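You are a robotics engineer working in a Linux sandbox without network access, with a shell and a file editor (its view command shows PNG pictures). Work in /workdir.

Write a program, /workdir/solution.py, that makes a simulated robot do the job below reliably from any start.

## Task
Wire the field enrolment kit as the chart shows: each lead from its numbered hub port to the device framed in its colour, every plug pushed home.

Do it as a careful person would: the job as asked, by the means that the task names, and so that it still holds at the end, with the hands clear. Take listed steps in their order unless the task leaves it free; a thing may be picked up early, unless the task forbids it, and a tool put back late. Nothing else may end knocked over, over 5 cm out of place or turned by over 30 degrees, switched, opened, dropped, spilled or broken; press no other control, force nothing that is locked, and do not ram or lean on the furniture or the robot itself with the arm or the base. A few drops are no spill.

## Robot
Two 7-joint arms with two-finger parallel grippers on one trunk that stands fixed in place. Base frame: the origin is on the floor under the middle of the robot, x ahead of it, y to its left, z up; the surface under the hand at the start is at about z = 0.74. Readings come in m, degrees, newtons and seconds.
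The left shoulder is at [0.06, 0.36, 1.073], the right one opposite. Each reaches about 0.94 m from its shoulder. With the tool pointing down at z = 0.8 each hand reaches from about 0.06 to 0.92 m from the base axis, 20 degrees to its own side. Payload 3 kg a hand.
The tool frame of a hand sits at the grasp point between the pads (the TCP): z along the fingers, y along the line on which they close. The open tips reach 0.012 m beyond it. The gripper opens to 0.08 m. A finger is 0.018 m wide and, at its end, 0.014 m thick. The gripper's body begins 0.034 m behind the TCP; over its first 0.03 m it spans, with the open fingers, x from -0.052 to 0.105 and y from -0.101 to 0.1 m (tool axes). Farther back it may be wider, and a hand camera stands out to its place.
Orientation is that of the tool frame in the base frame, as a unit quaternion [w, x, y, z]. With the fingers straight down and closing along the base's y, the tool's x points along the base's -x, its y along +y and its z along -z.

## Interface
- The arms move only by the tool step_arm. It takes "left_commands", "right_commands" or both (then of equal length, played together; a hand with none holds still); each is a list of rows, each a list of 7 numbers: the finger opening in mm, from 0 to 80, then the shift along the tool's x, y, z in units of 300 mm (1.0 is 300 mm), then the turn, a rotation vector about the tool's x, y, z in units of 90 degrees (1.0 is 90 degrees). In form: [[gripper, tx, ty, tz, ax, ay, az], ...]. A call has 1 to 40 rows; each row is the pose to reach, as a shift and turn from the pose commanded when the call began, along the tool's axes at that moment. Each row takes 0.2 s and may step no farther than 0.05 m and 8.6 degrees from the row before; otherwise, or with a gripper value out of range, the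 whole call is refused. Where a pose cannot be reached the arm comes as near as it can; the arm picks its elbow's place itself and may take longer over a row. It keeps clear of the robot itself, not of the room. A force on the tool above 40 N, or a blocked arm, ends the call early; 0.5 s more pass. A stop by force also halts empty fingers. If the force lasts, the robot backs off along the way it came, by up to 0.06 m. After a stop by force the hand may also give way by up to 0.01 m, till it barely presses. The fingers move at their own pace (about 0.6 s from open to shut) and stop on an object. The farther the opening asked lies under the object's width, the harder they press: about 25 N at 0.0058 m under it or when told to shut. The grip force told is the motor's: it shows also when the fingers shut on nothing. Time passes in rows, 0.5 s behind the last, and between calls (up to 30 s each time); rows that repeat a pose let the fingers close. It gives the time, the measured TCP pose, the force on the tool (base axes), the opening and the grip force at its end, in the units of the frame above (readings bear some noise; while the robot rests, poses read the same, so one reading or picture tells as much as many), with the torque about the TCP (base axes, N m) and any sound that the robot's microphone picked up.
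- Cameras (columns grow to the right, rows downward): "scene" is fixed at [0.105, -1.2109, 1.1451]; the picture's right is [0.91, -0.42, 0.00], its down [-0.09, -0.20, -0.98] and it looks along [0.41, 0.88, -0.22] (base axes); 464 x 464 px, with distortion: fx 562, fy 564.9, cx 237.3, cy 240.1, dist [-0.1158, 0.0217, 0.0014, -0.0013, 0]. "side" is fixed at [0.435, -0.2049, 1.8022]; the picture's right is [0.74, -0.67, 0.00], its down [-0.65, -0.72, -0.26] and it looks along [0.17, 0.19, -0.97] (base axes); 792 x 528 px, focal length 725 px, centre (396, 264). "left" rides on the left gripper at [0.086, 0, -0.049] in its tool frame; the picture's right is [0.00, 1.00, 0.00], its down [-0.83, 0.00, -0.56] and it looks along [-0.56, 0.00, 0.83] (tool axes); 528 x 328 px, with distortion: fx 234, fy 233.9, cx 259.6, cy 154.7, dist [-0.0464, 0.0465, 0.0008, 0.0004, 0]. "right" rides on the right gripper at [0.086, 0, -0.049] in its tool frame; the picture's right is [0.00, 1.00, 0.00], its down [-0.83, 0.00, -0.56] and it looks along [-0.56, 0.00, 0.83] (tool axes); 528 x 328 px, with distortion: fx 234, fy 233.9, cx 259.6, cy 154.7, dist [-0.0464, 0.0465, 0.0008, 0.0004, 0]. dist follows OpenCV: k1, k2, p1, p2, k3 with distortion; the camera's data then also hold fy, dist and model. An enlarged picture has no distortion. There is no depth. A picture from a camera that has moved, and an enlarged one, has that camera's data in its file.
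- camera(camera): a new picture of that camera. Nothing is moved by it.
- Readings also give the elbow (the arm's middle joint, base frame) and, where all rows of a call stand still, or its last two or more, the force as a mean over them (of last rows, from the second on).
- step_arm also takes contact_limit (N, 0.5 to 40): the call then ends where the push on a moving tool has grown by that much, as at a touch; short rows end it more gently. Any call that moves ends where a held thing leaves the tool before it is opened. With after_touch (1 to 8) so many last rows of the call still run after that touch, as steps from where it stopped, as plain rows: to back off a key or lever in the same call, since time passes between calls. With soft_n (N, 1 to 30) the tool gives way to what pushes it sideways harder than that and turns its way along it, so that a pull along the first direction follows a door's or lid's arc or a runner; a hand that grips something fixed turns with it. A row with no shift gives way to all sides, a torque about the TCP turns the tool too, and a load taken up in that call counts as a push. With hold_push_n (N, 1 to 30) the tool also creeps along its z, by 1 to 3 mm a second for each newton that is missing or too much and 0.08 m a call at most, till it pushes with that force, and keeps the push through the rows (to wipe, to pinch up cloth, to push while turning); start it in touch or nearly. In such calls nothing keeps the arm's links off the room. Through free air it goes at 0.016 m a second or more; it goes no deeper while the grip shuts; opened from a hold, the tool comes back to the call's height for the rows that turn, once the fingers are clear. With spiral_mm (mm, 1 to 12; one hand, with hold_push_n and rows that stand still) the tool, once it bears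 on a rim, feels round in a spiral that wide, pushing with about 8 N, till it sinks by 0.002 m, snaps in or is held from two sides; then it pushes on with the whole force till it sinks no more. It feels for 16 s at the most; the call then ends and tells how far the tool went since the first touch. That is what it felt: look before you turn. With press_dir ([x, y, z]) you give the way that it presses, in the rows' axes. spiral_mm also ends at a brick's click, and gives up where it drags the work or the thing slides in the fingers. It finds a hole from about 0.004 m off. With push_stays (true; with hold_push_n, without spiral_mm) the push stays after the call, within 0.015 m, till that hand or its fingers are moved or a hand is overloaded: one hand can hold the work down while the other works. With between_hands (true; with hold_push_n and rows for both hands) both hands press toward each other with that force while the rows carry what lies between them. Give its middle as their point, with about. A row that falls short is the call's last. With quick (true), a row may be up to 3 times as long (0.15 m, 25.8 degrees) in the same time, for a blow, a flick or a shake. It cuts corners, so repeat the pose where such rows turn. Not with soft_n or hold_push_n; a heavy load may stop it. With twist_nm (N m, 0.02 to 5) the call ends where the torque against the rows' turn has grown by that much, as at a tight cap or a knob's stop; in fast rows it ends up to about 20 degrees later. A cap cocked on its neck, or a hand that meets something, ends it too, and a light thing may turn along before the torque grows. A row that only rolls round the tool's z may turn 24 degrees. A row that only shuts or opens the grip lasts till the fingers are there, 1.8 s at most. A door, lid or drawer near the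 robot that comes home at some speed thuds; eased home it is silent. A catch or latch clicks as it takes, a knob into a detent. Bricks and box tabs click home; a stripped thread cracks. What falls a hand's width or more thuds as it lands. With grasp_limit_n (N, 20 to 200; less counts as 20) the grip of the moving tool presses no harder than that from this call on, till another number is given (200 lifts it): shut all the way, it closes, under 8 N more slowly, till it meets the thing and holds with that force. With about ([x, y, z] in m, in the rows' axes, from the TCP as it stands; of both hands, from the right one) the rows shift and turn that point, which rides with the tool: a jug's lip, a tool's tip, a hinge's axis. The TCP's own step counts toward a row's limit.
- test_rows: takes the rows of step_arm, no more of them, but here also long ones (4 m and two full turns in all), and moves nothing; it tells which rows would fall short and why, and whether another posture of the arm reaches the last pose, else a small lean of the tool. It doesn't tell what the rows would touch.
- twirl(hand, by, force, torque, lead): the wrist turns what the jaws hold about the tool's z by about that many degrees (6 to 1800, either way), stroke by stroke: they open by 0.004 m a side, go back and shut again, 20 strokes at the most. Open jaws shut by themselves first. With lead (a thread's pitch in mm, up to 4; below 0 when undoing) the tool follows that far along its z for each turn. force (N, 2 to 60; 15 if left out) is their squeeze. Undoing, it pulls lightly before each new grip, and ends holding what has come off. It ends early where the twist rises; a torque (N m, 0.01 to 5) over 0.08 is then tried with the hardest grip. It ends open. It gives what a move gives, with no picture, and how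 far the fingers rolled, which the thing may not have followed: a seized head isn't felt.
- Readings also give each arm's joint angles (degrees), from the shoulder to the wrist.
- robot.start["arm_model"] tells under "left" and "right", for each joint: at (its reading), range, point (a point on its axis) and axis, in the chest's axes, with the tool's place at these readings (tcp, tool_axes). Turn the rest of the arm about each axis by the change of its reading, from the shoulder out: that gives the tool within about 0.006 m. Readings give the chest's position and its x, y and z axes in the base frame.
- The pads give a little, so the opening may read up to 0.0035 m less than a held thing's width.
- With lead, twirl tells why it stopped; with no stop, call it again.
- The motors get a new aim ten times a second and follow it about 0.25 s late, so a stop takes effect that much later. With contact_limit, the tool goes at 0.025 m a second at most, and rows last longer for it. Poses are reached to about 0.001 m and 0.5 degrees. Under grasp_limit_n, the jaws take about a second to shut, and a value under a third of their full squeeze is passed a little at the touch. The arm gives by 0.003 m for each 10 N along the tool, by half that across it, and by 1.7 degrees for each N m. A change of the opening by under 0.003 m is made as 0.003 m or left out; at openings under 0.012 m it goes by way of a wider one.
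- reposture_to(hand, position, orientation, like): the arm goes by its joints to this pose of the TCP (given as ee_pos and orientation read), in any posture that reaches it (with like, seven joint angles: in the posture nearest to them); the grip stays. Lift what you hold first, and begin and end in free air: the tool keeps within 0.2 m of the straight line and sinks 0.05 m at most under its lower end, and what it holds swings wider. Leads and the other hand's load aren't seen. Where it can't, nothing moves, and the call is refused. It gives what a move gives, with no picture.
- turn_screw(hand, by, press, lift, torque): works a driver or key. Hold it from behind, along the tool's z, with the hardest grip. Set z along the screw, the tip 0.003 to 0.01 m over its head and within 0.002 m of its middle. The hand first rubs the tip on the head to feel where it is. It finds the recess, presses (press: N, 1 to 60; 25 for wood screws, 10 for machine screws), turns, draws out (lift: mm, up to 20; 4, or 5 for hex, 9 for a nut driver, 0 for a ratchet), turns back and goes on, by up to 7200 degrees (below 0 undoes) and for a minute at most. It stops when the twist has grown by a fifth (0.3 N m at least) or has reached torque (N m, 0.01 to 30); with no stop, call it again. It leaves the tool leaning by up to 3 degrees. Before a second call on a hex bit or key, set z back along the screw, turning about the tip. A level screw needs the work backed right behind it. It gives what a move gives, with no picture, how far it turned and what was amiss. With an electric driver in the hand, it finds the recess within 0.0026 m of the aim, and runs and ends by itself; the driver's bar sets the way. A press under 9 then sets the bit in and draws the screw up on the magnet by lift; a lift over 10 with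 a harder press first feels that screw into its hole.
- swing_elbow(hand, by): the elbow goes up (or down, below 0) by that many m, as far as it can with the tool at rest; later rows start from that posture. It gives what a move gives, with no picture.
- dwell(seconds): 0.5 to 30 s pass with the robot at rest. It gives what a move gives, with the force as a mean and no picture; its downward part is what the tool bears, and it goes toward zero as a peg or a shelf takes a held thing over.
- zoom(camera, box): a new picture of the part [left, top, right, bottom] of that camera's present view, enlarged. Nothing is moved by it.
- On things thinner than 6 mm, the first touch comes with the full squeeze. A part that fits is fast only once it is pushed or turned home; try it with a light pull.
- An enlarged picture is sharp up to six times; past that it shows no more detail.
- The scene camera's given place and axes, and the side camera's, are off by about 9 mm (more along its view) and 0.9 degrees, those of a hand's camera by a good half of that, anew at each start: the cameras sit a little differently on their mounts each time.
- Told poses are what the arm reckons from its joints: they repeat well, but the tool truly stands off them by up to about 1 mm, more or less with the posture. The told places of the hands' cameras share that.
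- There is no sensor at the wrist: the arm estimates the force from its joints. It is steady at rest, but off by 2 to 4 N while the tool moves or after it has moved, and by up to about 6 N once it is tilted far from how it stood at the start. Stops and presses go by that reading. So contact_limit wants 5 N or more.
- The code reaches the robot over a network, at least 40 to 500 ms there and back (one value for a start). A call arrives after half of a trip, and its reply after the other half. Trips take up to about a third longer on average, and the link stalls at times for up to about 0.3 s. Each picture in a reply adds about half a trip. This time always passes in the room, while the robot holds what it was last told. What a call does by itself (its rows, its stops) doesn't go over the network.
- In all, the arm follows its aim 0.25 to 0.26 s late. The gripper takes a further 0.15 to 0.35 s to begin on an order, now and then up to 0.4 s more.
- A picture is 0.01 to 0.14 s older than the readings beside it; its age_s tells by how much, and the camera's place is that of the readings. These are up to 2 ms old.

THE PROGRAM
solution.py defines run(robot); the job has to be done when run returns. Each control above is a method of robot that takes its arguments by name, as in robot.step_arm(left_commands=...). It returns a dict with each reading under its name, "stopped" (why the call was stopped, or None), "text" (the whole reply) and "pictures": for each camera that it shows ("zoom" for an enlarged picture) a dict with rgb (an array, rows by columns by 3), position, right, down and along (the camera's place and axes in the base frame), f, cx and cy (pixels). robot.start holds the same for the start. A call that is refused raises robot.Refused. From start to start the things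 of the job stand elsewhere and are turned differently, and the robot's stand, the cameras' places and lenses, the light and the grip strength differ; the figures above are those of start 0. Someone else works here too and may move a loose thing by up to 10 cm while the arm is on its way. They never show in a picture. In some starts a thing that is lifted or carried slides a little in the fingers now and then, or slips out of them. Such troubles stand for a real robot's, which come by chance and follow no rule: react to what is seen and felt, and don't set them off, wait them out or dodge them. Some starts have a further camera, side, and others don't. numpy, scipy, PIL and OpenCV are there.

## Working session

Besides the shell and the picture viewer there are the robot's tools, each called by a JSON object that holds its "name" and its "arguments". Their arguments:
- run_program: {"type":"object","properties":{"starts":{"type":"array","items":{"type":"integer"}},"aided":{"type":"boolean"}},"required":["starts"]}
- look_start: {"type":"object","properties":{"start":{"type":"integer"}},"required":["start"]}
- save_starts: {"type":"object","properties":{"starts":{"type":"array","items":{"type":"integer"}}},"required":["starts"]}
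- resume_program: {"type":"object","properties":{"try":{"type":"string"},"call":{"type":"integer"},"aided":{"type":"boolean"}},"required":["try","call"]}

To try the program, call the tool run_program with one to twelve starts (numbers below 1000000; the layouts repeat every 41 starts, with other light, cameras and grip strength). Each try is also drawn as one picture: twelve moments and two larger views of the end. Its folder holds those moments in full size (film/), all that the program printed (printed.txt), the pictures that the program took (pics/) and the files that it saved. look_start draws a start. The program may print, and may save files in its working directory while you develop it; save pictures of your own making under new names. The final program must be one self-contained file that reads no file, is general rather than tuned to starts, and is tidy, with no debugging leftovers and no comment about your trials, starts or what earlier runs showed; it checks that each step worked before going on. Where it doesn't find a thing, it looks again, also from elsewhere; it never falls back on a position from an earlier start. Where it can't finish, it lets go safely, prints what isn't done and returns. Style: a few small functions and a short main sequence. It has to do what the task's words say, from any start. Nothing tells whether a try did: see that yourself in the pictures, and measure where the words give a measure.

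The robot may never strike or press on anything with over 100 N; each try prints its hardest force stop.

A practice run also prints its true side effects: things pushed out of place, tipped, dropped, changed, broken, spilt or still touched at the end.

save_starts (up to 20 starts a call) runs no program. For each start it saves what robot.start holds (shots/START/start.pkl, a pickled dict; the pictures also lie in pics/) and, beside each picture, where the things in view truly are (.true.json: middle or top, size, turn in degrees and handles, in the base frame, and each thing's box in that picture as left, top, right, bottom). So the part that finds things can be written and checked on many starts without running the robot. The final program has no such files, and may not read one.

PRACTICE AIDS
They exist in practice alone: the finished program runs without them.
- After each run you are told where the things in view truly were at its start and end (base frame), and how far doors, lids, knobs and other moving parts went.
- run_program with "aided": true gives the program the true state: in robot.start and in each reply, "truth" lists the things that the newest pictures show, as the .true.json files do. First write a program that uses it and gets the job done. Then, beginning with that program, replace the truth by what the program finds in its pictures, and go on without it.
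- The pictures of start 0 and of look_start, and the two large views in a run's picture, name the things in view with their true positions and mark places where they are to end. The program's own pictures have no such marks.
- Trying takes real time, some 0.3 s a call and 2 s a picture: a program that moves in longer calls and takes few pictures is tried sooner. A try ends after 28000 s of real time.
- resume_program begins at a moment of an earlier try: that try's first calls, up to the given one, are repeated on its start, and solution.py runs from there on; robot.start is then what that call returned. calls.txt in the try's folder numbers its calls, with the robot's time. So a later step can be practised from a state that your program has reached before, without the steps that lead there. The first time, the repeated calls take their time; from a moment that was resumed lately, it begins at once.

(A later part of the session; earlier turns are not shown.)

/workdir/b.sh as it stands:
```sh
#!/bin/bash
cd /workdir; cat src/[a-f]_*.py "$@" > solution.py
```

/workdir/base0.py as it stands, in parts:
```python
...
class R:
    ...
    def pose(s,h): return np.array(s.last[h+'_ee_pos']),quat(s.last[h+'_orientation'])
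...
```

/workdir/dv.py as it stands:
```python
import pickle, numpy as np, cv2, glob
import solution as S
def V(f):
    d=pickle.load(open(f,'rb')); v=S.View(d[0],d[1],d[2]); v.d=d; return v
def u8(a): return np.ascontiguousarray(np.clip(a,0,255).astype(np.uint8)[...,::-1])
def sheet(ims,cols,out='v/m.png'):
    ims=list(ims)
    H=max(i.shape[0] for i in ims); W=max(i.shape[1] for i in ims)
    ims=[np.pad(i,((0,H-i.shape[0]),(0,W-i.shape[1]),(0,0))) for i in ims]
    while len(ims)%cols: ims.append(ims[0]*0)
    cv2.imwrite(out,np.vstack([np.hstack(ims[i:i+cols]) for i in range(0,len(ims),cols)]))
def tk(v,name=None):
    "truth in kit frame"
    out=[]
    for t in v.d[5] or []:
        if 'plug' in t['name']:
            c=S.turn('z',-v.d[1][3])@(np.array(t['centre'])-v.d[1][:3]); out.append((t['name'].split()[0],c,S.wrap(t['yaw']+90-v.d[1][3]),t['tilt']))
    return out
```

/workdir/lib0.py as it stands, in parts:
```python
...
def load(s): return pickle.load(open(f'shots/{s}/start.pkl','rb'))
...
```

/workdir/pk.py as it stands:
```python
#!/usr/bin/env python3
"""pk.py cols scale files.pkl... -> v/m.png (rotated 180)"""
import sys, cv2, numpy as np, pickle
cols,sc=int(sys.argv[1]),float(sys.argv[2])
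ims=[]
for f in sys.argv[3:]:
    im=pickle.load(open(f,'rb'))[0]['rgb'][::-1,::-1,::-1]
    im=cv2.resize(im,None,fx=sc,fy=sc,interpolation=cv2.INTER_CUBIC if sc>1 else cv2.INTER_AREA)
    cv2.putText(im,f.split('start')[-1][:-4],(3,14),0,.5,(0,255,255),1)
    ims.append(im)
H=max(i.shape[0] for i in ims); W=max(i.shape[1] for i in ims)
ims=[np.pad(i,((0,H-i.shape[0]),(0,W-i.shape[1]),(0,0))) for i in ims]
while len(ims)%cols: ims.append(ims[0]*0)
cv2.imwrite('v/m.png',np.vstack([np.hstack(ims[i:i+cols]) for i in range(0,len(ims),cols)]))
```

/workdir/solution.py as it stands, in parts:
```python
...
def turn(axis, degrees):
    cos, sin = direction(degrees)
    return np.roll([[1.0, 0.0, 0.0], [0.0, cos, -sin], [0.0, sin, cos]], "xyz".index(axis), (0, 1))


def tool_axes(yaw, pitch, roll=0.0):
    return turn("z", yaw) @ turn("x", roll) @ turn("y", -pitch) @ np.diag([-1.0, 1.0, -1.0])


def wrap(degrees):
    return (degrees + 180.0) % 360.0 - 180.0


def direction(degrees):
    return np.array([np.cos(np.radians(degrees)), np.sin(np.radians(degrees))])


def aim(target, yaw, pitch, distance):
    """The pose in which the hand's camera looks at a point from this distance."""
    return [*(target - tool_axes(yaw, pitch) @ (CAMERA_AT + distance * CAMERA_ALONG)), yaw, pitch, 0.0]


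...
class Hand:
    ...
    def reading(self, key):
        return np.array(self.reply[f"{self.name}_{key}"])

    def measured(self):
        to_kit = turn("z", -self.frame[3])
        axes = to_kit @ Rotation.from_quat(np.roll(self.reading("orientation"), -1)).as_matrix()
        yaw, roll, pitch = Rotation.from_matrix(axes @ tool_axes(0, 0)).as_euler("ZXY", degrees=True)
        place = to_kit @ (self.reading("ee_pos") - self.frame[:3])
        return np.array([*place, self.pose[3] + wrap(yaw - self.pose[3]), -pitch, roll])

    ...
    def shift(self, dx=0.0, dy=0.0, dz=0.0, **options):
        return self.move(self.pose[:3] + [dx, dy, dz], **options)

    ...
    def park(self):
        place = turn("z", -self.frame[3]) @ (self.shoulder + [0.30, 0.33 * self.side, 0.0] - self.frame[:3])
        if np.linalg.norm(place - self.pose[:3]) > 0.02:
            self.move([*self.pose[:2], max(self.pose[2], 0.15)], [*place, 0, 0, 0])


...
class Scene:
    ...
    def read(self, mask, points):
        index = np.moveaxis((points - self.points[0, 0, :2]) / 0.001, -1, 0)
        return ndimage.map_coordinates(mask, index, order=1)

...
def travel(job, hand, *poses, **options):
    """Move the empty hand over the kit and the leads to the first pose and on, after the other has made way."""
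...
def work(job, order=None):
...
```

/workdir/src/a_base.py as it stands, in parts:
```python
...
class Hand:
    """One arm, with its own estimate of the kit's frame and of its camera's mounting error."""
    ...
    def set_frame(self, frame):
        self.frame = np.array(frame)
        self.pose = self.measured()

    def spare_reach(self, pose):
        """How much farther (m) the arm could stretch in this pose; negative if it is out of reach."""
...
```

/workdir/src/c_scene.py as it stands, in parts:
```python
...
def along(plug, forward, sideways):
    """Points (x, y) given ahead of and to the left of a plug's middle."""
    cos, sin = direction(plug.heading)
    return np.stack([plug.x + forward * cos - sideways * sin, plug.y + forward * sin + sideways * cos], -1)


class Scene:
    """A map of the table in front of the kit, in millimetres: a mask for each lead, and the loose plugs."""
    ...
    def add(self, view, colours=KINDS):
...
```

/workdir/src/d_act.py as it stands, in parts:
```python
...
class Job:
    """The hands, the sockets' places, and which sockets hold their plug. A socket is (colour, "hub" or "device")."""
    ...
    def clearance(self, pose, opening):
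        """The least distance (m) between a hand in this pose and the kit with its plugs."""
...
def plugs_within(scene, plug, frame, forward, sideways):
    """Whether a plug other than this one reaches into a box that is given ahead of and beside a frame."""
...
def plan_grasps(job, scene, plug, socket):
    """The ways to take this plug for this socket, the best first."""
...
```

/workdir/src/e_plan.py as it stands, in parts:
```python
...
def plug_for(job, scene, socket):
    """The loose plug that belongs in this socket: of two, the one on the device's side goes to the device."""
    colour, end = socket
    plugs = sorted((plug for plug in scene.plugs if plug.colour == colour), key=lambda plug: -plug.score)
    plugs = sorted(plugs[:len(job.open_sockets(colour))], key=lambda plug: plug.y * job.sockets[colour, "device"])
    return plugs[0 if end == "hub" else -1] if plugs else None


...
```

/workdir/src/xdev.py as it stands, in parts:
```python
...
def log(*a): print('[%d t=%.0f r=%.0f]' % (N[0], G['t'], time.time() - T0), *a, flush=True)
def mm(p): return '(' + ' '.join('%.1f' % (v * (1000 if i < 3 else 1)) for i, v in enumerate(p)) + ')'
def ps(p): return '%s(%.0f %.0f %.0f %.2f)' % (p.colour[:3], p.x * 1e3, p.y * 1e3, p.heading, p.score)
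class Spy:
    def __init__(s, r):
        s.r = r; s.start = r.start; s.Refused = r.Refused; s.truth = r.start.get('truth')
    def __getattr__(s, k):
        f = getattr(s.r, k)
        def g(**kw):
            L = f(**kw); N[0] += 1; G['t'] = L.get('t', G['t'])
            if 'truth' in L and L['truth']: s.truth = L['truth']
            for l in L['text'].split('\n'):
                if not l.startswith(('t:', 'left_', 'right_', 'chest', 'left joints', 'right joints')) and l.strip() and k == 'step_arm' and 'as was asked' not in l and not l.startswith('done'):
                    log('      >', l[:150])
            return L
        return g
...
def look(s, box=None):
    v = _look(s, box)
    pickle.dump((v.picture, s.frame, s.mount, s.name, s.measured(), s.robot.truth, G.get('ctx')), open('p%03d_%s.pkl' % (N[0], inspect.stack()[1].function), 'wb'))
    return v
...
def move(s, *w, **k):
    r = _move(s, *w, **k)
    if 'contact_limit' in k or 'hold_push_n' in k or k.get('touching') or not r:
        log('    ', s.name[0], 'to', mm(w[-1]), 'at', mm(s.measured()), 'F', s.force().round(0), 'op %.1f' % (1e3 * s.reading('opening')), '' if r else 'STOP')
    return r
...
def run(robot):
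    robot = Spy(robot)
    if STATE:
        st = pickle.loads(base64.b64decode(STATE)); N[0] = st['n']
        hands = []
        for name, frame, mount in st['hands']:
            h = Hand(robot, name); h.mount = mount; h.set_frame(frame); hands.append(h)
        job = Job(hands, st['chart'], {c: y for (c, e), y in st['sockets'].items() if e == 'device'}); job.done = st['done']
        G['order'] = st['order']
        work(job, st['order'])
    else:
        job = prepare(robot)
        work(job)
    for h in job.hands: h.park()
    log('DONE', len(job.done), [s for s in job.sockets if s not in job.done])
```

View /workdir/v/m.png

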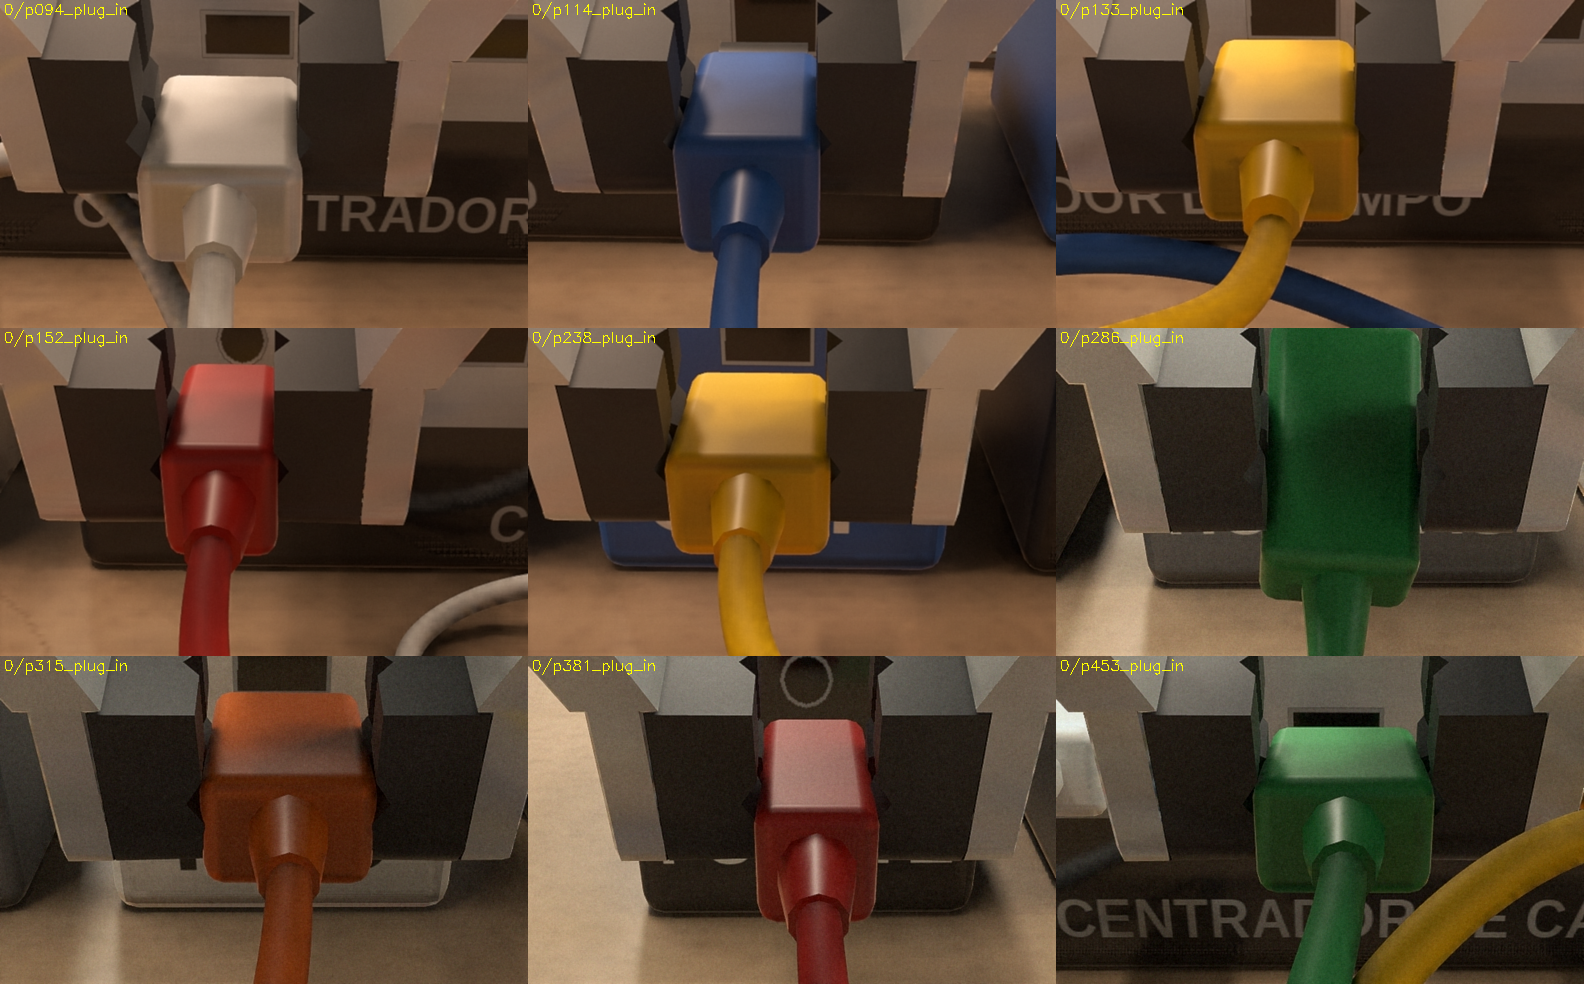

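```bash
cd /workdir && cat runs/012_start0/printed.txt | grep -v "stops so far" | grep -v "out of reach" | cut -c1-200 | awk -F'[[ ]' '$2>=229 && $2<=323'; python3 - <<'E'
from dv import *
np.set_printoptions(suppress=True,precision=4)
for f in ['p281_pick','p286_plug_in','p094_plug_in','p133_plug_in','p453_plug_in']:
    v=V('runs/012_start0/%s.pkl'%f); print(f,v.d[4])
    for t in tk(v): print('   ',t)
E
python3 pk.py 2 1.5 runs/012_start0/p281_pick.pkl runs/012_start0/p279_survey.pkl runs/012_start0/p277_survey.pkl runs/012_start0/p300_survey.pkl
```

```text
[231 t=465 r=702] survey -> whi(-21 639 8 0.67) whi(-82 638 -170 0.62) ora(-127 349 101 0.90) gre(-173 341 82 0.95) red(-200 230 150 0.99) pur(-224 264 88 1.00) ora(-126 -179 -113 0.89) whi(-128 -268 
[231 t=465 r=702] pick yel(-129 -401 -74 0.98) ('yellow', 'device') right (-130.3 -395.6 14.8 -74.0 14.0 0.0) back 6 cost -0.03
[235 t=472 r=707]      r to (-129.7 -397.2 14.8 -74.0 14.0 0.0) at (-129.2 -396.7 15.5 -74.2 14.0 0.2) F [1. 0. 0.] op 22.4 
[236 t=474 r=709]      r to (-129.5 -397.0 15.1) at (-129.1 -396.7 15.4 -74.2 14.0 0.2) F [ 1. -0.  0.] op 16.3 
[236 t=474 r=709] pick -> right (-129.1 -396.7 15.4 -74.2 14.0 0.2) back 6 cost -0.03
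[236 t=474 r=709] plug_in ('yellow', 'device')
[240 t=481 r=737]      r to (-21.0 -197.6 49.9 0.0 14.0 0.0) at (-25.7 -197.0 50.3 -0.0 14.0 -0.1) F [ 1. -1. -1.] op 16.3 STOP
[241 t=482 r=739]       > heard: snap
[241 t=482 r=739]      r to (-17.0) at (-20.6 -196.9 50.2 -0.1 13.8 -0.1) F [-9.  1.  5.] op 16.3 
[242 t=483 r=740]      r to (-20.6) at (-20.6 -196.9 50.2 -0.0 14.0 0.0) F [2. 2. 1.] op 16.3 
[244 t=486 r=742] plug_in -> True
[248 t=490 r=746] survey -> whi(-22 638 0 0.71) ora(-127 349 101 0.90) gre(-173 341 82 0.94) red(-200 230 150 0.98) pur(-224 264 88 1.00) whi(-125 -269 -92 0.63) ora(-125 -179 -112 0.87) blu(-183 -305
[248 t=490 r=746] pick whi(-22 638 0 0.71) ('white', 'device') left (-28.0 637.7 14.8 0.0 14.0 -0.0) back 6 cost 1.06
[252 t=497 r=752]      l to (-26.7 643.6 14.8 -3.0 14.0 0.0) at (-26.3 643.5 14.8 -2.8 13.8 -0.1) F [0. 2. 0.] op 22.1 
[253 t=498 r=753]      l to (-26.5 643.6 14.8) at (-26.3 643.4 14.8 -2.9 14.0 0.2) F [-1.  2. -1.] op 0.0 
[255 t=500 r=755] pick -> None
[259 t=505 r=761] survey -> whi(-23 640 10 0.65) whi(-74 638 -172 0.61) ora(-127 349 101 0.86) gre(-173 341 83 0.95) red(-199 230 150 0.98) pur(-224 264 88 1.00) ora(-125 -178 -112 0.88) whi(-128 -268
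[259 t=505 r=761] pick whi(-23 640 10 0.65) ('white', 'device') left (-29.2 639.0 14.8 10.0 14.0 -0.0) back 6 cost 1.06
[263 t=513 r=766]      l to (-25.7 628.6 14.8 1.0 14.0 -0.0) at (-25.3 629.0 15.4 1.1 13.9 -0.0) F [1. 2. 0.] op 22.2 
[264 t=514 r=767]      l to (-25.5 628.7 15.1) at (-26.0 628.7 14.8 1.1 14.2 -0.1) F [1. 2. 1.] op 0.0 
[266 t=516 r=769] pick -> None
[270 t=522 r=774] survey -> whi(-16 638 7 0.62) ora(-128 349 101 0.93) gre(-173 341 82 0.95) red(-200 230 150 0.99) pur(-224 263 87 1.00) ora(-125 -178 -112 0.87) whi(-128 -266 -100 0.63) blu(-182 -30
[270 t=522 r=774] pick whi(-128 -266 -100 0.63) ('white', 'device') right (-127.3 -259.8 14.8 -100.0 14.0 0.0) back 6 cost -0.01
[274 t=529 r=780]      r to (-127.3 -275.4 14.8 -97.0 14.0 0.0) at (-128.2 -267.8 103.4 -95.2 11.8 -0.7) F [ 1. -1. -1.] op 22.2 
[275 t=530 r=781] pick -> None
[279 t=536 r=788] survey -> whi(-22 637 2 0.72) ora(-127 349 101 0.88) gre(-173 342 82 0.95) red(-200 230 150 0.99) pur(-224 264 86 1.00) ora(-125 -178 -112 0.88) whi(-129 -267 -98 0.62) blu(-183 -304
[279 t=536 r=788] pick gre(-173 342 82 0.95) ('green', 'device') left (-173.8 335.7 14.8 82.0 14.0 -0.0) back 6 cost -0.01
[283 t=544 r=794]      l to (-173.1 335.7 14.8 83.0 14.0 -0.0) at (-173.0 335.6 14.5 82.7 13.9 0.1) F [1. 0. 1.] op 21.6 
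[284 t=545 r=797]      l to (-173.0 335.7 14.7) at (-173.0 335.6 14.6 83.2 13.9 0.1) F [1. 0. 1.] op 16.3 
[284 t=545 r=797] pick -> left (-173.0 335.6 14.6 83.2 13.9 0.1) back 6 cost -0.01
[284 t=545 r=797] plug_in ('green', 'device')
[288 t=552 r=834]      l to (-21.0 278.1 49.1 0.0 13.9 0.0) at (-28.1 278.5 48.7 0.2 13.9 -0.0) F [-3. -0. -1.] op 16.2 STOP
[289 t=570 r=884]       > the left tool went since the first touch: [0.001, -0.0017, 0.0006]
[289 t=570 r=884]      l to (-28.1 278.5 48.7) at (-26.9 276.4 49.2 -0.0 14.0 -0.1) F [-10.   4.   1.] op 16.2 
[290 t=571 r=889]      l to (-17.0) at (-21.1 276.4 43.9 -0.0 13.3 0.0) F [-18.   2.  -4.] op 16.2 
[291 t=572 r=891]      l to (-15.3) at (-20.0 276.1 44.7 -0.0 13.2 0.0) F [-23.   2.  -2.] op 16.2 
[292 t=573 r=892]      l to (-13.6) at (-19.9 276.1 44.6 -0.0 13.1 0.0) F [-26.   3.  -2.] op 16.2 
[293 t=574 r=894]      l to (-11.9) at (-19.5 276.1 44.2 0.0 13.0 0.2) F [-32.   4.  -1.] op 16.3 
[294 t=575 r=899] plug_in -> False
[294 t=575 r=899] set_down gre(-173 342 82 0.95)
[296 t=579 r=917]      l to (-174.2 295.8 14.6 45.0 13.9 0.0) at (-171.6 297.3 37.1 45.1 14.1 -0.1) F [1. 3. 5.] op 16.3 STOP
[302 t=587 r=929] survey -> whi(-22 636 7 0.69) ora(-125 349 100 0.93) gre(-138 276 -31 0.65) red(-182 306 58 0.89) pur(-239 251 66 1.00) whi(-125 -269 -92 0.63) ora(-125 -178 -112 0.88) blu(-183 -304
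[302 t=587 r=929] pick ora(-125 349 100 0.93) ('orange', 'device') left (-124.3 343.4 14.8 100.0 14.0 -0.0) back 6 cost -0.00
[304 t=592 r=933] pick -> None
[308 t=598 r=939] survey -> whi(-22 638 7 0.78) whi(-84 638 -169 0.63) ora(-126 349 100 0.91) gre(-138 276 -31 0.65) red(-182 306 58 0.91) pur(-239 251 66 1.00) whi(-125 -269 -92 0.63) ora(-125 -178 -
[308 t=598 r=939] pick ora(-126 349 100 0.91) ('orange', 'device') left (-124.6 343.4 14.8 100.0 14.0 -0.0) back 6 cost -0.00
[312 t=606 r=945]      l to (-123.4 343.7 14.8 99.0 14.0 -0.0) at (-123.3 343.8 14.5 99.1 14.2 0.0) F [-0.  2.  0.] op 22.1 
[313 t=607 r=948]      l to (-123.3 343.8 14.7) at (-123.3 343.8 14.5 99.1 14.2 0.0) F [-0.  1.  0.] op 16.3 
[313 t=607 r=948] pick -> left (-123.3 343.8 14.5 99.1 14.2 0.0) back 6 cost -0.00
[313 t=607 r=948] plug_in ('orange', 'device')
[317 t=615 r=969]      l to (-21.0 197.4 49.0 0.0 14.2 0.0) at (-27.9 197.3 48.7 0.1 14.4 -0.0) F [-2.  1. -1.] op 16.3 STOP
[318 t=632 r=1012]       > the left tool went since the first touch: [0.006, 0.0, 0.0021]
[318 t=632 r=1012]       > heard: snap
[318 t=632 r=1012]       > stopped in row 10 (left hand): it sank and bears again, or is held from two sides; the commanded pose is now the measured one
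[318 t=632 r=1012]      l to (-27.9 197.3 48.7) at (-21.0 197.1 51.0 0.0 13.1 0.3) F [-3.  3.  1.] op 16.3 STOP
[319 t=633 r=1013]      l to (-21.0) at (-21.0 197.1 51.0 0.0 13.1 0.3) F [-3.  3.  1.] op 16.3 
[321 t=635 r=1015] plug_in -> True
p281_pick [-0.1737  0.3361  0.0889 81.6813 13.9934  0.203 ]
    ('red', array([-0.2002,  0.2313,  0.0074]), np.float64(-30.0095651291696), 90)
    ('red', array([-0.0142,  0.1143,  0.0404]), np.float64(-0.009565129169601505), 90)
    ('green', array([-0.1732,  0.3403,  0.0054]), np.float64(81.99043487083043), 90)
    ('green', array([-0.2533, -0.1987,  0.0054]), np.float64(-94.00956512916957), 90)
    ('orange', array([-0.1272,  0.3493,  0.0054]), np.float64(101.99043487083043), 90)
    ('orange', array([-0.1253, -0.1797,  0.0094]), np.float64(-112.00956512916957), 90)
    ('yellow', array([-0.0152, -0.0377,  0.0404]), np.float64(-0.009565129169601505), 89)
    ('yellow', array([-0.0153, -0.1967,  0.0404]), np.float64(-0.009565129169601505), 89)
    ('white', array([-0.0162,  0.0383,  0.0404]), np.float64(-0.009565129169601505), 90)
    ('white', array([-0.1293, -0.2677,  0.0094]), np.float64(164.99043487083043), 91)
p286_plug_in [-0.0521  0.2784  0.05    0.2178 14.0085 -0.0279]
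    ('red', array([-0.1822,  0.2513,  0.0064]), np.float64(-53.0095651291696), 90)
    ('red', array([-0.0142,  0.1143,  0.0404]), np.float64(-0.009565129169601505), 90)
    ('green', array([-0.0432,  0.2783,  0.0394]), np.float64(1.9904348708303985), 127)
    ('green', array([-0.2483, -0.1737,  0.0054]), np.float64(-99.00956512916957), 90)
    ('orange', array([-0.1272,  0.3493,  0.0054]), np.float64(101.99043487083043), 90)
    ('orange', array([-0.1253, -0.1797,  0.0094]), np.float64(-112.00956512916957), 90)
    ('yellow', array([-0.0152, -0.0377,  0.0404]), np.float64(-0.009565129169601505), 89)
    ('yellow', array([-0.0153, -0.1967,  0.0404]), np.float64(-0.009565129169601505), 89)
    ('white', array([-0.0162,  0.0383,  0.0404]), np.float64(-0.009565129169601505), 90)
    ('white', array([-0.1293, -0.2677,  0.0094]), np.float64(164.99043487083043), 91)
p094_plug_in [-0.0522  0.0383  0.0516  0.2115 14.3635 -0.1424]
    ('red', array([-0.2125,  0.1921,  0.0067]), np.float64(104.99837596725718), 89)
    ('red', array([-0.1775, -0.3509,  0.0067]), np.float64(-88.00162403274284), 90)
    ('green', array([-0.1715,  0.3391,  0.0057]), np.float64(81.99837596725718), 90)
    ('green', array([-0.2535, -0.1989,  0.0057]), np.float64(-92.00162403274282), 90)
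    ('orange', array([-0.1275,  0.3491,  0.0057]), np.float64(101.99837596725718), 90)
    ('orange', array([-0.1285, -0.1799,  0.0087]), np.float64(-103.00162403274282), 90)
    ('yellow', array([-0.1495,  0.1591,  0.0057]), np.float64(100.99837596725718), 90)
    ('yellow', array([-0.1295, -0.3829,  0.0057]), np.float64(-85.00162403274284), 90)
    ('white', array([-0.0495,  0.0381,  0.0397]), np.float64(0.998375967257175), 90)
    ('white', array([-0.1235, -0.2669,  0.0067]), np.float64(-93.00162403274282), 90)
p133_plug_in [-0.0525 -0.0386  0.0491 -0.3428 13.8947  0.0416]
    ('red', array([-0.2125,  0.1921,  0.0067]), np.float64(104.99837596725718), 89)
    ('red', array([-0.1775, -0.3509,  0.0067]), np.float64(-88.00162403274284), 90)
    ('green', array([-0.1735,  0.3401,  0.0057]), np.float64(81.99837596725718), 90)
    ('green', array([-0.2535, -0.1989,  0.0057]), np.float64(-94.00162403274282), 90)
    ('orange', array([-0.1275,  0.3491,  0.0057]), np.float64(101.99837596725718), 90)
    ('orange', array([-0.1255, -0.1789,  0.0087]), np.float64(-111.00162403274282), 90)
    ('yellow', array([-0.0465, -0.0389,  0.0407]), np.float64(-0.0016240327428249657), 90)
    ('yellow', array([-0.1285, -0.3969,  0.0057]), np.float64(-78.00162403274284), 90)
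    ('white', array([-0.0165,  0.0381,  0.0407]), np.float64(-0.0016240327428249657), 90)
    ('white', array([-0.1165, -0.2679,  0.0097]), np.float64(177.99837596725718), 91)
p453_plug_in [-0.0532 -0.0001  0.05    0.0586 22.2601 -0.247 ]
    ('red', array([-0.0162,  0.3603,  0.0404]), np.float64(-0.009565129169601505), 90)
    ('red', array([-0.0142,  0.1143,  0.0404]), np.float64(-0.009565129169601505), 90)
    ('green', array([-0.1342,  0.2903,  0.0094]), np.float64(-42.0095651291696), 90)
    ('green', array([-0.0482, -0.0007,  0.0404]), np.float64(-1.0095651291696015), 90)
    ('orange', array([-0.0152,  0.1973,  0.0414]), np.float64(-0.009565129169601505), 87)
    ('orange', array([-0.1253, -0.1777,  0.0094]), np.float64(-111.00956512916957), 90)
    ('yellow', array([-0.0152, -0.0377,  0.0404]), np.float64(-0.009565129169601505), 89)
    ('yellow', array([-0.0153, -0.1977,  0.0404]), np.float64(-0.009565129169601505), 90)
    ('white', array([-0.0162,  0.0383,  0.0404]), np.float64(-0.009565129169601505), 90)
    ('white', array([-0.1293, -0.2667,  0.0094]), np.float64(79.99043487083043), 90)
```

View /workdir/v/m.png

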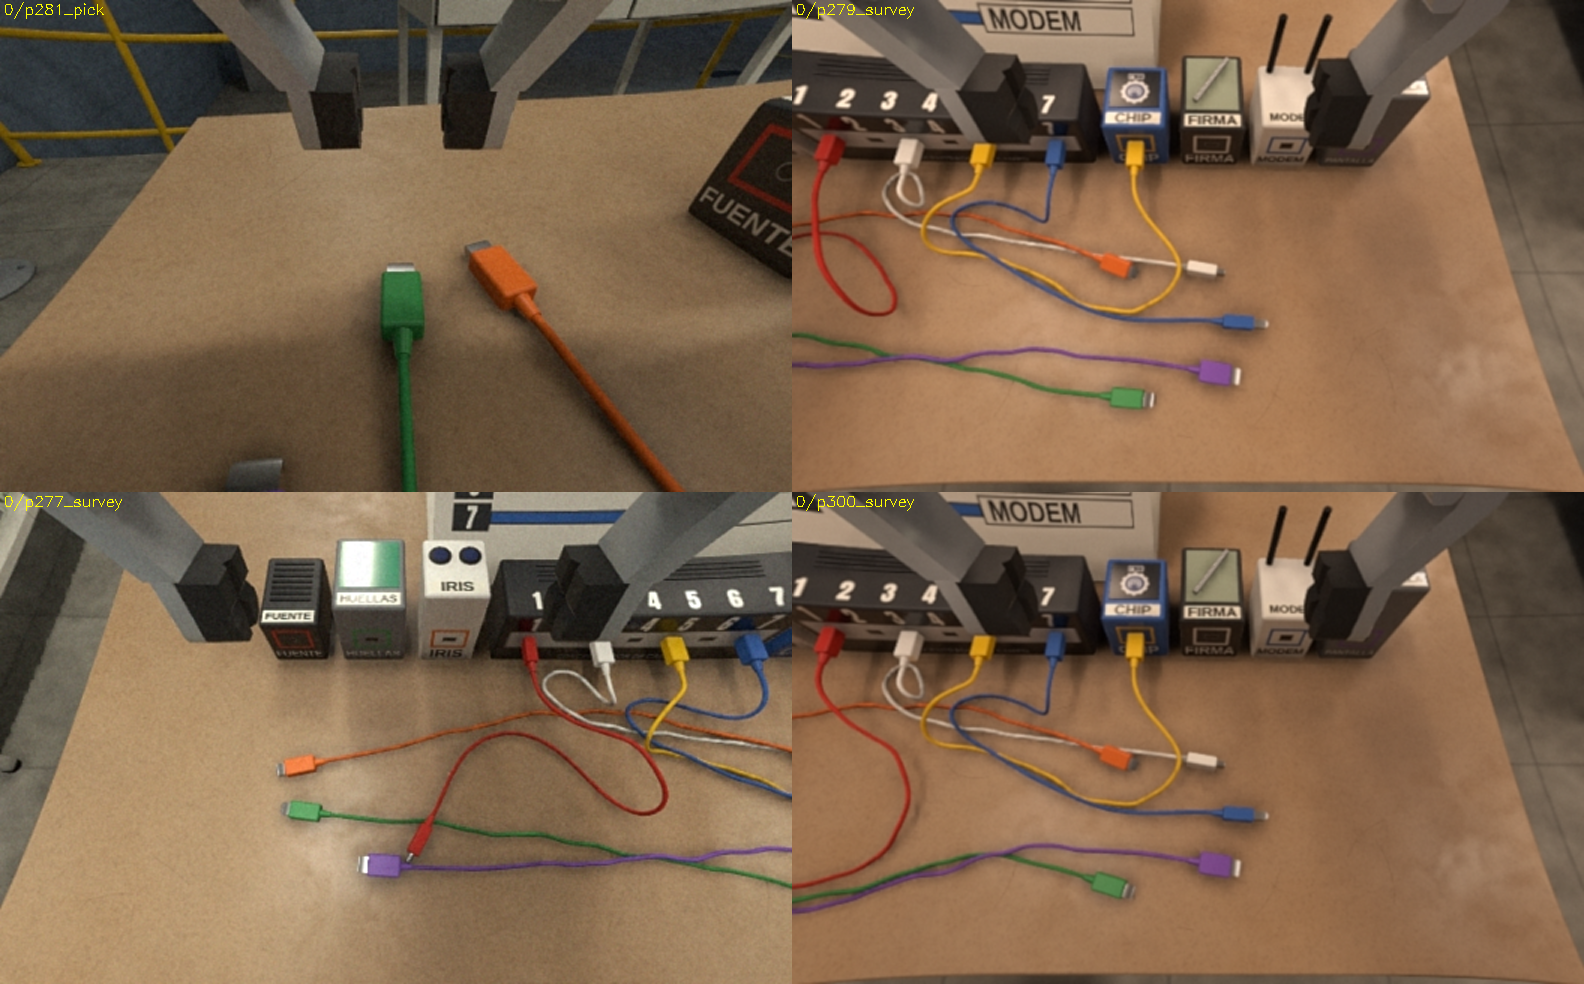

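```bash
cd /workdir && python3 - <<'E'
s=open('src/xdev.py').read()
s=s.replace("""if not l.startswith(('t:', 'left_', 'right_', 'chest', 'left joints', 'right joints')) and l.strip() and k == 'step_arm' and""","""if not l.startswith(('t:', 'left_', 'right_', 'chest', 'left joints', 'right joints')) and 'stops so far' not in l and l.strip() and k in ('step_arm', 'reposture_to', 'swing_elbow') and""")
s=s.replace("""'' if r else 'STOP')""","""'' if r else 'STOP', js(s))""")
s=s.replace("""class Spy:""","""def js(h): return 'J' + str(h.reading('joint angles').round().astype(int).tolist()).replace(' ', '')
def truth(job, *cols):
    h = job.hands[0]; out = []
    for t in h.robot.truth or []:
        if 'plug' in t['name'] and (not cols or t['name'].split()[0] in cols):
            c = turn('z', -h.frame[3]) @ (np.array(t['centre']) - h.frame[:3])
            out.append('%s%s y%.0f t%.0f' % (t['name'][:3], mm(c), wrap(t['yaw'] + 90), t['tilt']))
    log('TRUTH', '; '.join(out))
class Spy:""")
s=s.replace("""        G['order'] = st['order']
        work(job, st['order'])""","""        G['order'] = st['order']
        if 'experiment' in globals(): return experiment(job)
        work(job, st['order'])""")
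open('src/xdev.py','w').write(s)
E
cat > st.sh <<'E'
#!/bin/bash
# st.sh RUN CALL [extra files]: build solution.py for a resume from that survey
cd /workdir; r=$(ls -d runs/$1*|head -1); n=$2; shift; shift
python3 - <<P > src/xstate.py
import pickle,base64
st=pickle.load(open('$r/s%03d.pkl'%$n,'rb')); st['n']=$n; st.pop('plugs',None)
print('STATE = %r'%base64.b64encode(pickle.dumps(st)).decode())
P
./b.sh src/xdev.py src/xstate.py "$@"
E
chmod +x st.sh
cat > src/exp2.py <<'E'
def reposture(hand, pose):
    to_base = turn('z', hand.frame[3])
    pos = hand.frame[:3] + to_base @ pose[:3]
    q = np.roll(Rotation.from_matrix(to_base @ tool_axes(*pose[3:])).as_quat(), 1)
    hand.reply = hand.robot.reposture_to(hand=hand.name, position=pos.tolist(), orientation=q.tolist(), like=[0, 0, 0, 110, 0, 70, 0])
    hand.pose = hand.measured()
    log('reposture', mm(hand.pose), js(hand))
def topple(job, hand, x, y, heading, way, across, high):
    d = direction(heading + 90 * way); yaw = wrap(heading + 90 * way)
    if abs(yaw) > 90: yaw = wrap(yaw + 180)
    p = np.array([x, y])
    a = [*(p - d * (across / 2 + 0.009 + 0.003)), 0.012 + 0.005, yaw, 0, 0]
    b = [*(p - d * (across / 2 + 0.009)), 0.012 + 0.005]
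    c = [*(p - d * (across / 2 + 0.009 - across * 1.1)), 0.012 + 0.005 + 0.007]
    e = [*(p - d * (across / 2 + 0.009 - across * 1.1 - 0.006)), 0.012 + 0.005 + 0.007]
    travel(job, hand, np.array(a) + [0, 0, 0.03, 0, 0, 0], grip=0)
    hand.move(a, step=0.01, hold=1, touching=True)
    hand.move(b, c, e, step=0.004, touching=True)
    hand.shift(dz=0.05)
def experiment(job):
    L, R = job.hands
    log(js(L), js(R))
    R.park(); log(js(R))
    reposture(R, R.pose)
    for x, y in ((-0.129, -0.267), (-0.183, -0.305)):
        travel(job, R, np.array(aim([x, y, 0.008], 0, 25, 0.14)), grip=80); log(js(R))
        R.look([210, 115, 316, 195])
    truth(job)
    topple(job, R, -0.129, -0.267, -95, -1, 0.011, 0.017)
    travel(job, R, np.array(aim([-0.15, -0.28, 0.008], 0, 10, 0.2)), grip=80); R.look([160, 90, 360, 220]); truth(job, 'white', 'blue')
    topple(job, R, -0.183, -0.305, -90, -1, 0.013, 0.015)
    travel(job, R, np.array(aim([-0.15, -0.28, 0.008], 0, 10, 0.2)), grip=80); R.look([160, 90, 360, 220]); truth(job, 'white', 'blue')
    for y, yaw in ((-0.27, -95), (-0.27, 0), (-0.18, -112), (0, 0), (0.27, 90), (0, 0), (0.27, 90), (-0.1, 0), (-0.3, -90), (-0.3, 0)):
        R.move([-0.16, y, 0.14, yaw, 14, 0]); log(y, yaw, mm(R.measured()), js(R))
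        if y == -0.18: L.park()
E
./st.sh 012 248 src/exp2.py && python3 -c "import solution"
```

```text
(no output)
```

{"name": "resume_program", "arguments": {"try": "012_start0", "call": 248, "aided": true}}

```text
start 0: the program ran to its end; ended at 554 s after 29 calls; force stops 1, the hardest at 40 N; side effects: none; picture: runs/013_start0/film.png
truly, at the start (base frame, m): red lead middle [0.596, -0.178, 0.743]; red plug middle [0.572, 0.092, 0.746], turned 15.0 degrees; red plug middle [0.607, -0.451, 0.746], turned -178.0 degrees; green lead middle [0.574, -0.031, 0.743]; green plug middle [0.613, 0.239, 0.745], turned -6.0 degrees; green plug middle [0.531, -0.299, 0.745], turned 178.0 degrees; orange lead middle [0.753, -0.018, 0.743]; orange plug middle [0.759, 0.254, 0.745], turned -2.0 degrees; orange plug middle [0.742, -0.291, 0.748], turned 175.0 degrees; yellow lead middle [0.693, -0.207, 0.743]; yellow plug middle [0.64, 0.058, 0.745], turned 9.0 degrees; yellow plug middle [0.738, -0.471, 0.745], turned 175.0 degrees; white lead middle [0.743, -0.09, 0.743]; white plug middle [0.735, 0.182, 0.745], turned 2.0 degrees; white plug middle [0.752, -0.363, 0.745], turned -179.0 degrees; blue lead middle [0.694, -0.1, 0.744]
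truly, at the end (base frame, m): red lead middle [0.659, 0.0, 0.767]; red plug middle [0.584, 0.131, 0.747], turned -120.0 degrees; red plug middle [0.77, 0.014, 0.78], turned -90.0 degrees; green lead middle [0.574, -0.03, 0.743]; green plug middle [0.611, 0.24, 0.745], turned -8.0 degrees; green plug middle [0.531, -0.299, 0.745], turned 176.0 degrees; orange lead middle [0.696, -0.017, 0.743]; orange plug middle [0.657, 0.249, 0.745], turned 12.0 degrees; orange plug middle [0.653, -0.277, 0.748], turned 155.0 degrees; yellow lead middle [0.664, -0.223, 0.761]; yellow plug middle [0.769, -0.138, 0.78], turned -90.0 degrees; yellow plug middle [0.769, -0.298, 0.78], turned -90.0 degrees; white lead middle [0.702, -0.136, 0.749]; white plug middle [0.768, -0.062, 0.78], turned -90.0 degrees; white plug middle [0.634, -0.362, 0.749], turned -25.0 degrees; blue lead middle [0.661, -0.207, 0.75]
[248 t=0 r=721] J[21,20,-2,98,6,77,17] J[118,-40,-103,104,-34,85,25]
[249 t=493 r=724] J[35,-58,-66,133,-51,84,-7]
[250 t=496 r=727] reposture (-424.7 -589.0 333.9 0.2 -0.0 -0.3) J[-15,-21,-31,137,-12,61,-38]
[251 t=500 r=729] J[-2,29,7,133,32,-9,-29]
[253 t=502 r=731] J[-22,26,22,143,32,-15,-37]
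[254 t=502 r=732] TRUTH red(-200.2 231.3 7.4) y-30 t90; red(-14.2 114.3 40.4) y0 t90; gre(-173.2 340.3 5.4) y82 t90; gre(-253.3 -198.7 5.4) y-94 t90; ora(-127.2 349.3 5.4) y102 t90; ora(-125.3 -179.7 9.4) y-112 t90; yel(-15.2 -37.7 40.4) y0 t89; yel(-15.3 -196.7 40.4) y0 t89; whi(-16.2 38.3 40.4) y0 t90; whi(-129.3 -267.7 9.4) y165 t91
[256 t=506 r=735]      r to (-111.6 -268.5 17.0 -5.0 0.0 0.0) at (-111.5 -267.9 17.5 -5.0 0.2 -0.1) F [-1. -2.  2.] op 0.0  J[16,42,-16,110,22,30,-10]
[257 t=508 r=743]      r to (-132.6 -266.7 24.0) at (-131.9 -266.0 24.7 -5.0 0.2 -0.1) F [ 1. -0. -1.] op 0.0  J[17,39,-16,115,22,29,-10]
[260 t=511 r=748] TRUTH whi(-16.2 38.3 40.4) y0 t90; whi(-150.3 -261.7 9.4) y65 t90
[262 t=514 r=750]      r to (-164.5 -305.0 17.0 0.0 0.0 0.0) at (-164.1 -304.9 17.3 0.1 0.1 -0.0) F [ 0. -1. -1.] op 0.0  J[13,36,-16,121,23,25,-21]
[263 t=516 r=757]      r to (-187.8 -305.0 24.0) at (-188.3 -305.3 24.6 0.1 0.2 0.1) F [ 0.  2. -2.] op 0.0  J[14,33,-16,127,23,23,-21]
[266 t=519 r=761] TRUTH whi(-16.2 38.3 40.4) y0 t90; whi(-150.3 -261.7 9.4) y65 t90
[267 t=522 r=764] -0.27 -95 (-159.8 -268.9 140.2 -95.0 14.0 0.3) J[55,33,-54,123,19,41,86]
[268 t=525 r=766] -0.27 0 (-159.2 -270.6 139.9 0.1 13.7 -0.1) J[19,18,-18,133,17,17,-14]
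[269 t=529 r=769] -0.18 -112 (-160.1 -180.0 140.0 -112.1 14.0 0.2) J[62,37,-54,116,23,51,108]
[271 t=536 r=775] 0 0 (-160.1 0.7 140.4 0.3 13.9 -0.0) J[49,26,-23,121,8,23,22]
[272 t=539 r=778] 0.27 90 (-159.7 270.4 140.1 90.0 13.9 -0.3) J[34,49,11,76,3,46,-52]
[273 t=542 r=781] 0 0 (-160.8 -0.1 139.9 -0.2 13.9 0.4) J[48,26,-23,121,8,22,22]
[274 t=546 r=783] 0.27 90 (-160.1 269.5 139.2 90.3 14.0 0.1) J[34,49,11,76,4,46,-53]
[275 t=548 r=785] -0.1 0 (-161.2 -99.5 140.4 -0.1 14.0 0.2) J[39,21,-22,129,10,18,11]
[276 t=551 r=788] -0.3 -90 (-160.4 -300.1 140.0 -90.0 14.0 0.0) J[51,32,-52,124,17,38,79]
[277 t=554 r=790] -0.3 0 (-159.7 -299.2 140.3 -0.0 13.8 -0.3) J[14,18,-17,133,17,17,-17]
```

```bash
cd /workdir && python3 pk.py 2 1.3 runs/013_start0/p*_experiment.pkl
```

```text
(no output)
```

View /workdir/v/m.png

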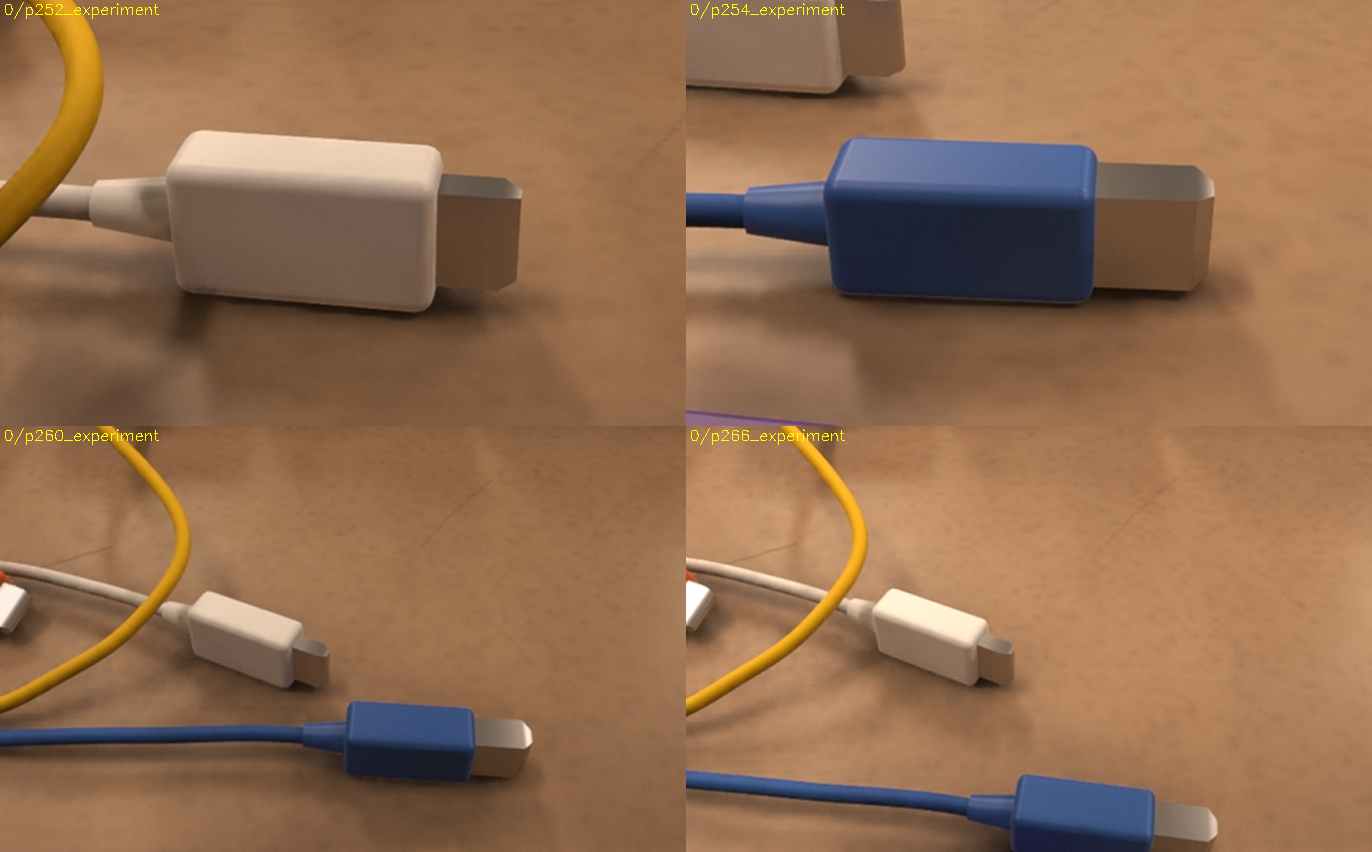

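```bash
cd /workdir && cat >> dv.py <<'E'
class FakeRobot:
    def __init__(s,n=0): s.start=pickle.load(open('shots/%d/start.pkl'%n,'rb'))
def load(run,n,start=None):
    "job and scene at survey n"
    run=glob.glob('runs/%s*'%run)[0]; start=int(run.split('start')[1])%41 if start is None else start
    num=lambda f:int(f.split('/')[-1][1:].split('_')[0].split('.')[0])
    st=pickle.load(open(run+'/s%03d.pkl'%n,'rb')); r=FakeRobot(start); hands=[]
    for name,frame,mount in st['hands']:
        h=S.Hand(r,name); h.mount=mount; h.set_frame(frame); hands.append(h)
    job=S.Job(hands,st['chart'],{c:y for (c,e),y in st['sockets'].items() if e=='device'}); job.done=st['done']
    prev=max([num(f) for f in glob.glob(run+'/s[0-9]*.pkl') if num(f)<n],default=-1)
    views=[V(p) for p in sorted(glob.glob(run+'/p*_survey.pkl'),key=num) if prev<num(p)<=n]
    sc=S.Scene()
    for v in views: sc.add(v)
    return job,sc,views
E
cat tab.py; python3 - <<'E'
from dv import *
job,sc,vs=load('012',231)
p=S.plug_for(job,sc,('orange','hub')); print(p)
for roll in (0,4,8):
    pose=np.array([*S.along(p,-0.006,0),0.0148,p.heading,14,roll]); print(roll,job.clearance(pose,0.022),[h.spare_reach(pose) for h in job.hands])
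print(S.plugs_within(sc,p,p,(-0.013,0.006),(-0.0255,0.0255)))
print(S.plan_grasps(job,sc,p,('orange','hub')))
E
```

```text
from lib0 import *
K=pickle.load(open('kit0.pkl','rb'))
for s in range(40):
    T=truth(s); _,x,y,_=K[s]; x=round((x-.035)/.05)*.05+.035; y=round(y/.05)*.05
    out=[]
    for c in ('orange','white','blue','yellow','red','green'):
        if c=='blue':
            bl=[t for t in T if t['name']=='blue lead'][0]
            q=sorted({tuple(q) for q in bl['corners']},key=lambda q:-q[1])
            out.append('b '+' '.join('%3d@%4d    '%((x-a[0])*1000,(a[1]-y)*1000+np.sign(a[1]-y)*22) for a in (q[0],q[-1])))
        else:
            q=sorted([t for t in T if t['name']==c+' plug'],key=lambda t:-t['centre'][1])
            out.append(c[0]+' '+' '.join('%3d@%4d%+3d%s'%((x-t['centre'][0])*1000,(t['centre'][1]-y)*1000,(t['yaw']+90)%180-90,'^' if t['centre'][2]>.7472 else ' ') for t in q))
    print('%2d %.2f %+.2f|'%(s,x,y),'|'.join(out))
Plug(colour='orange', x=np.float64(-0.1263333333333331), y=np.float64(-0.17933333333333293), heading=np.float64(-113.0), score=np.float32(0.89480054))
0 0.01681861241260363 [np.float64(-0.0648966975822729), np.float64(-0.01806406641458699)]
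4 0.021095671147445844 [np.float64(-0.053649727557253946), np.float64(-0.019543813727685093)]
8 0.023771347356298156 [np.float64(-0.04312080619065772), np.float64(-0.021070958726384845)]
False
[]
```

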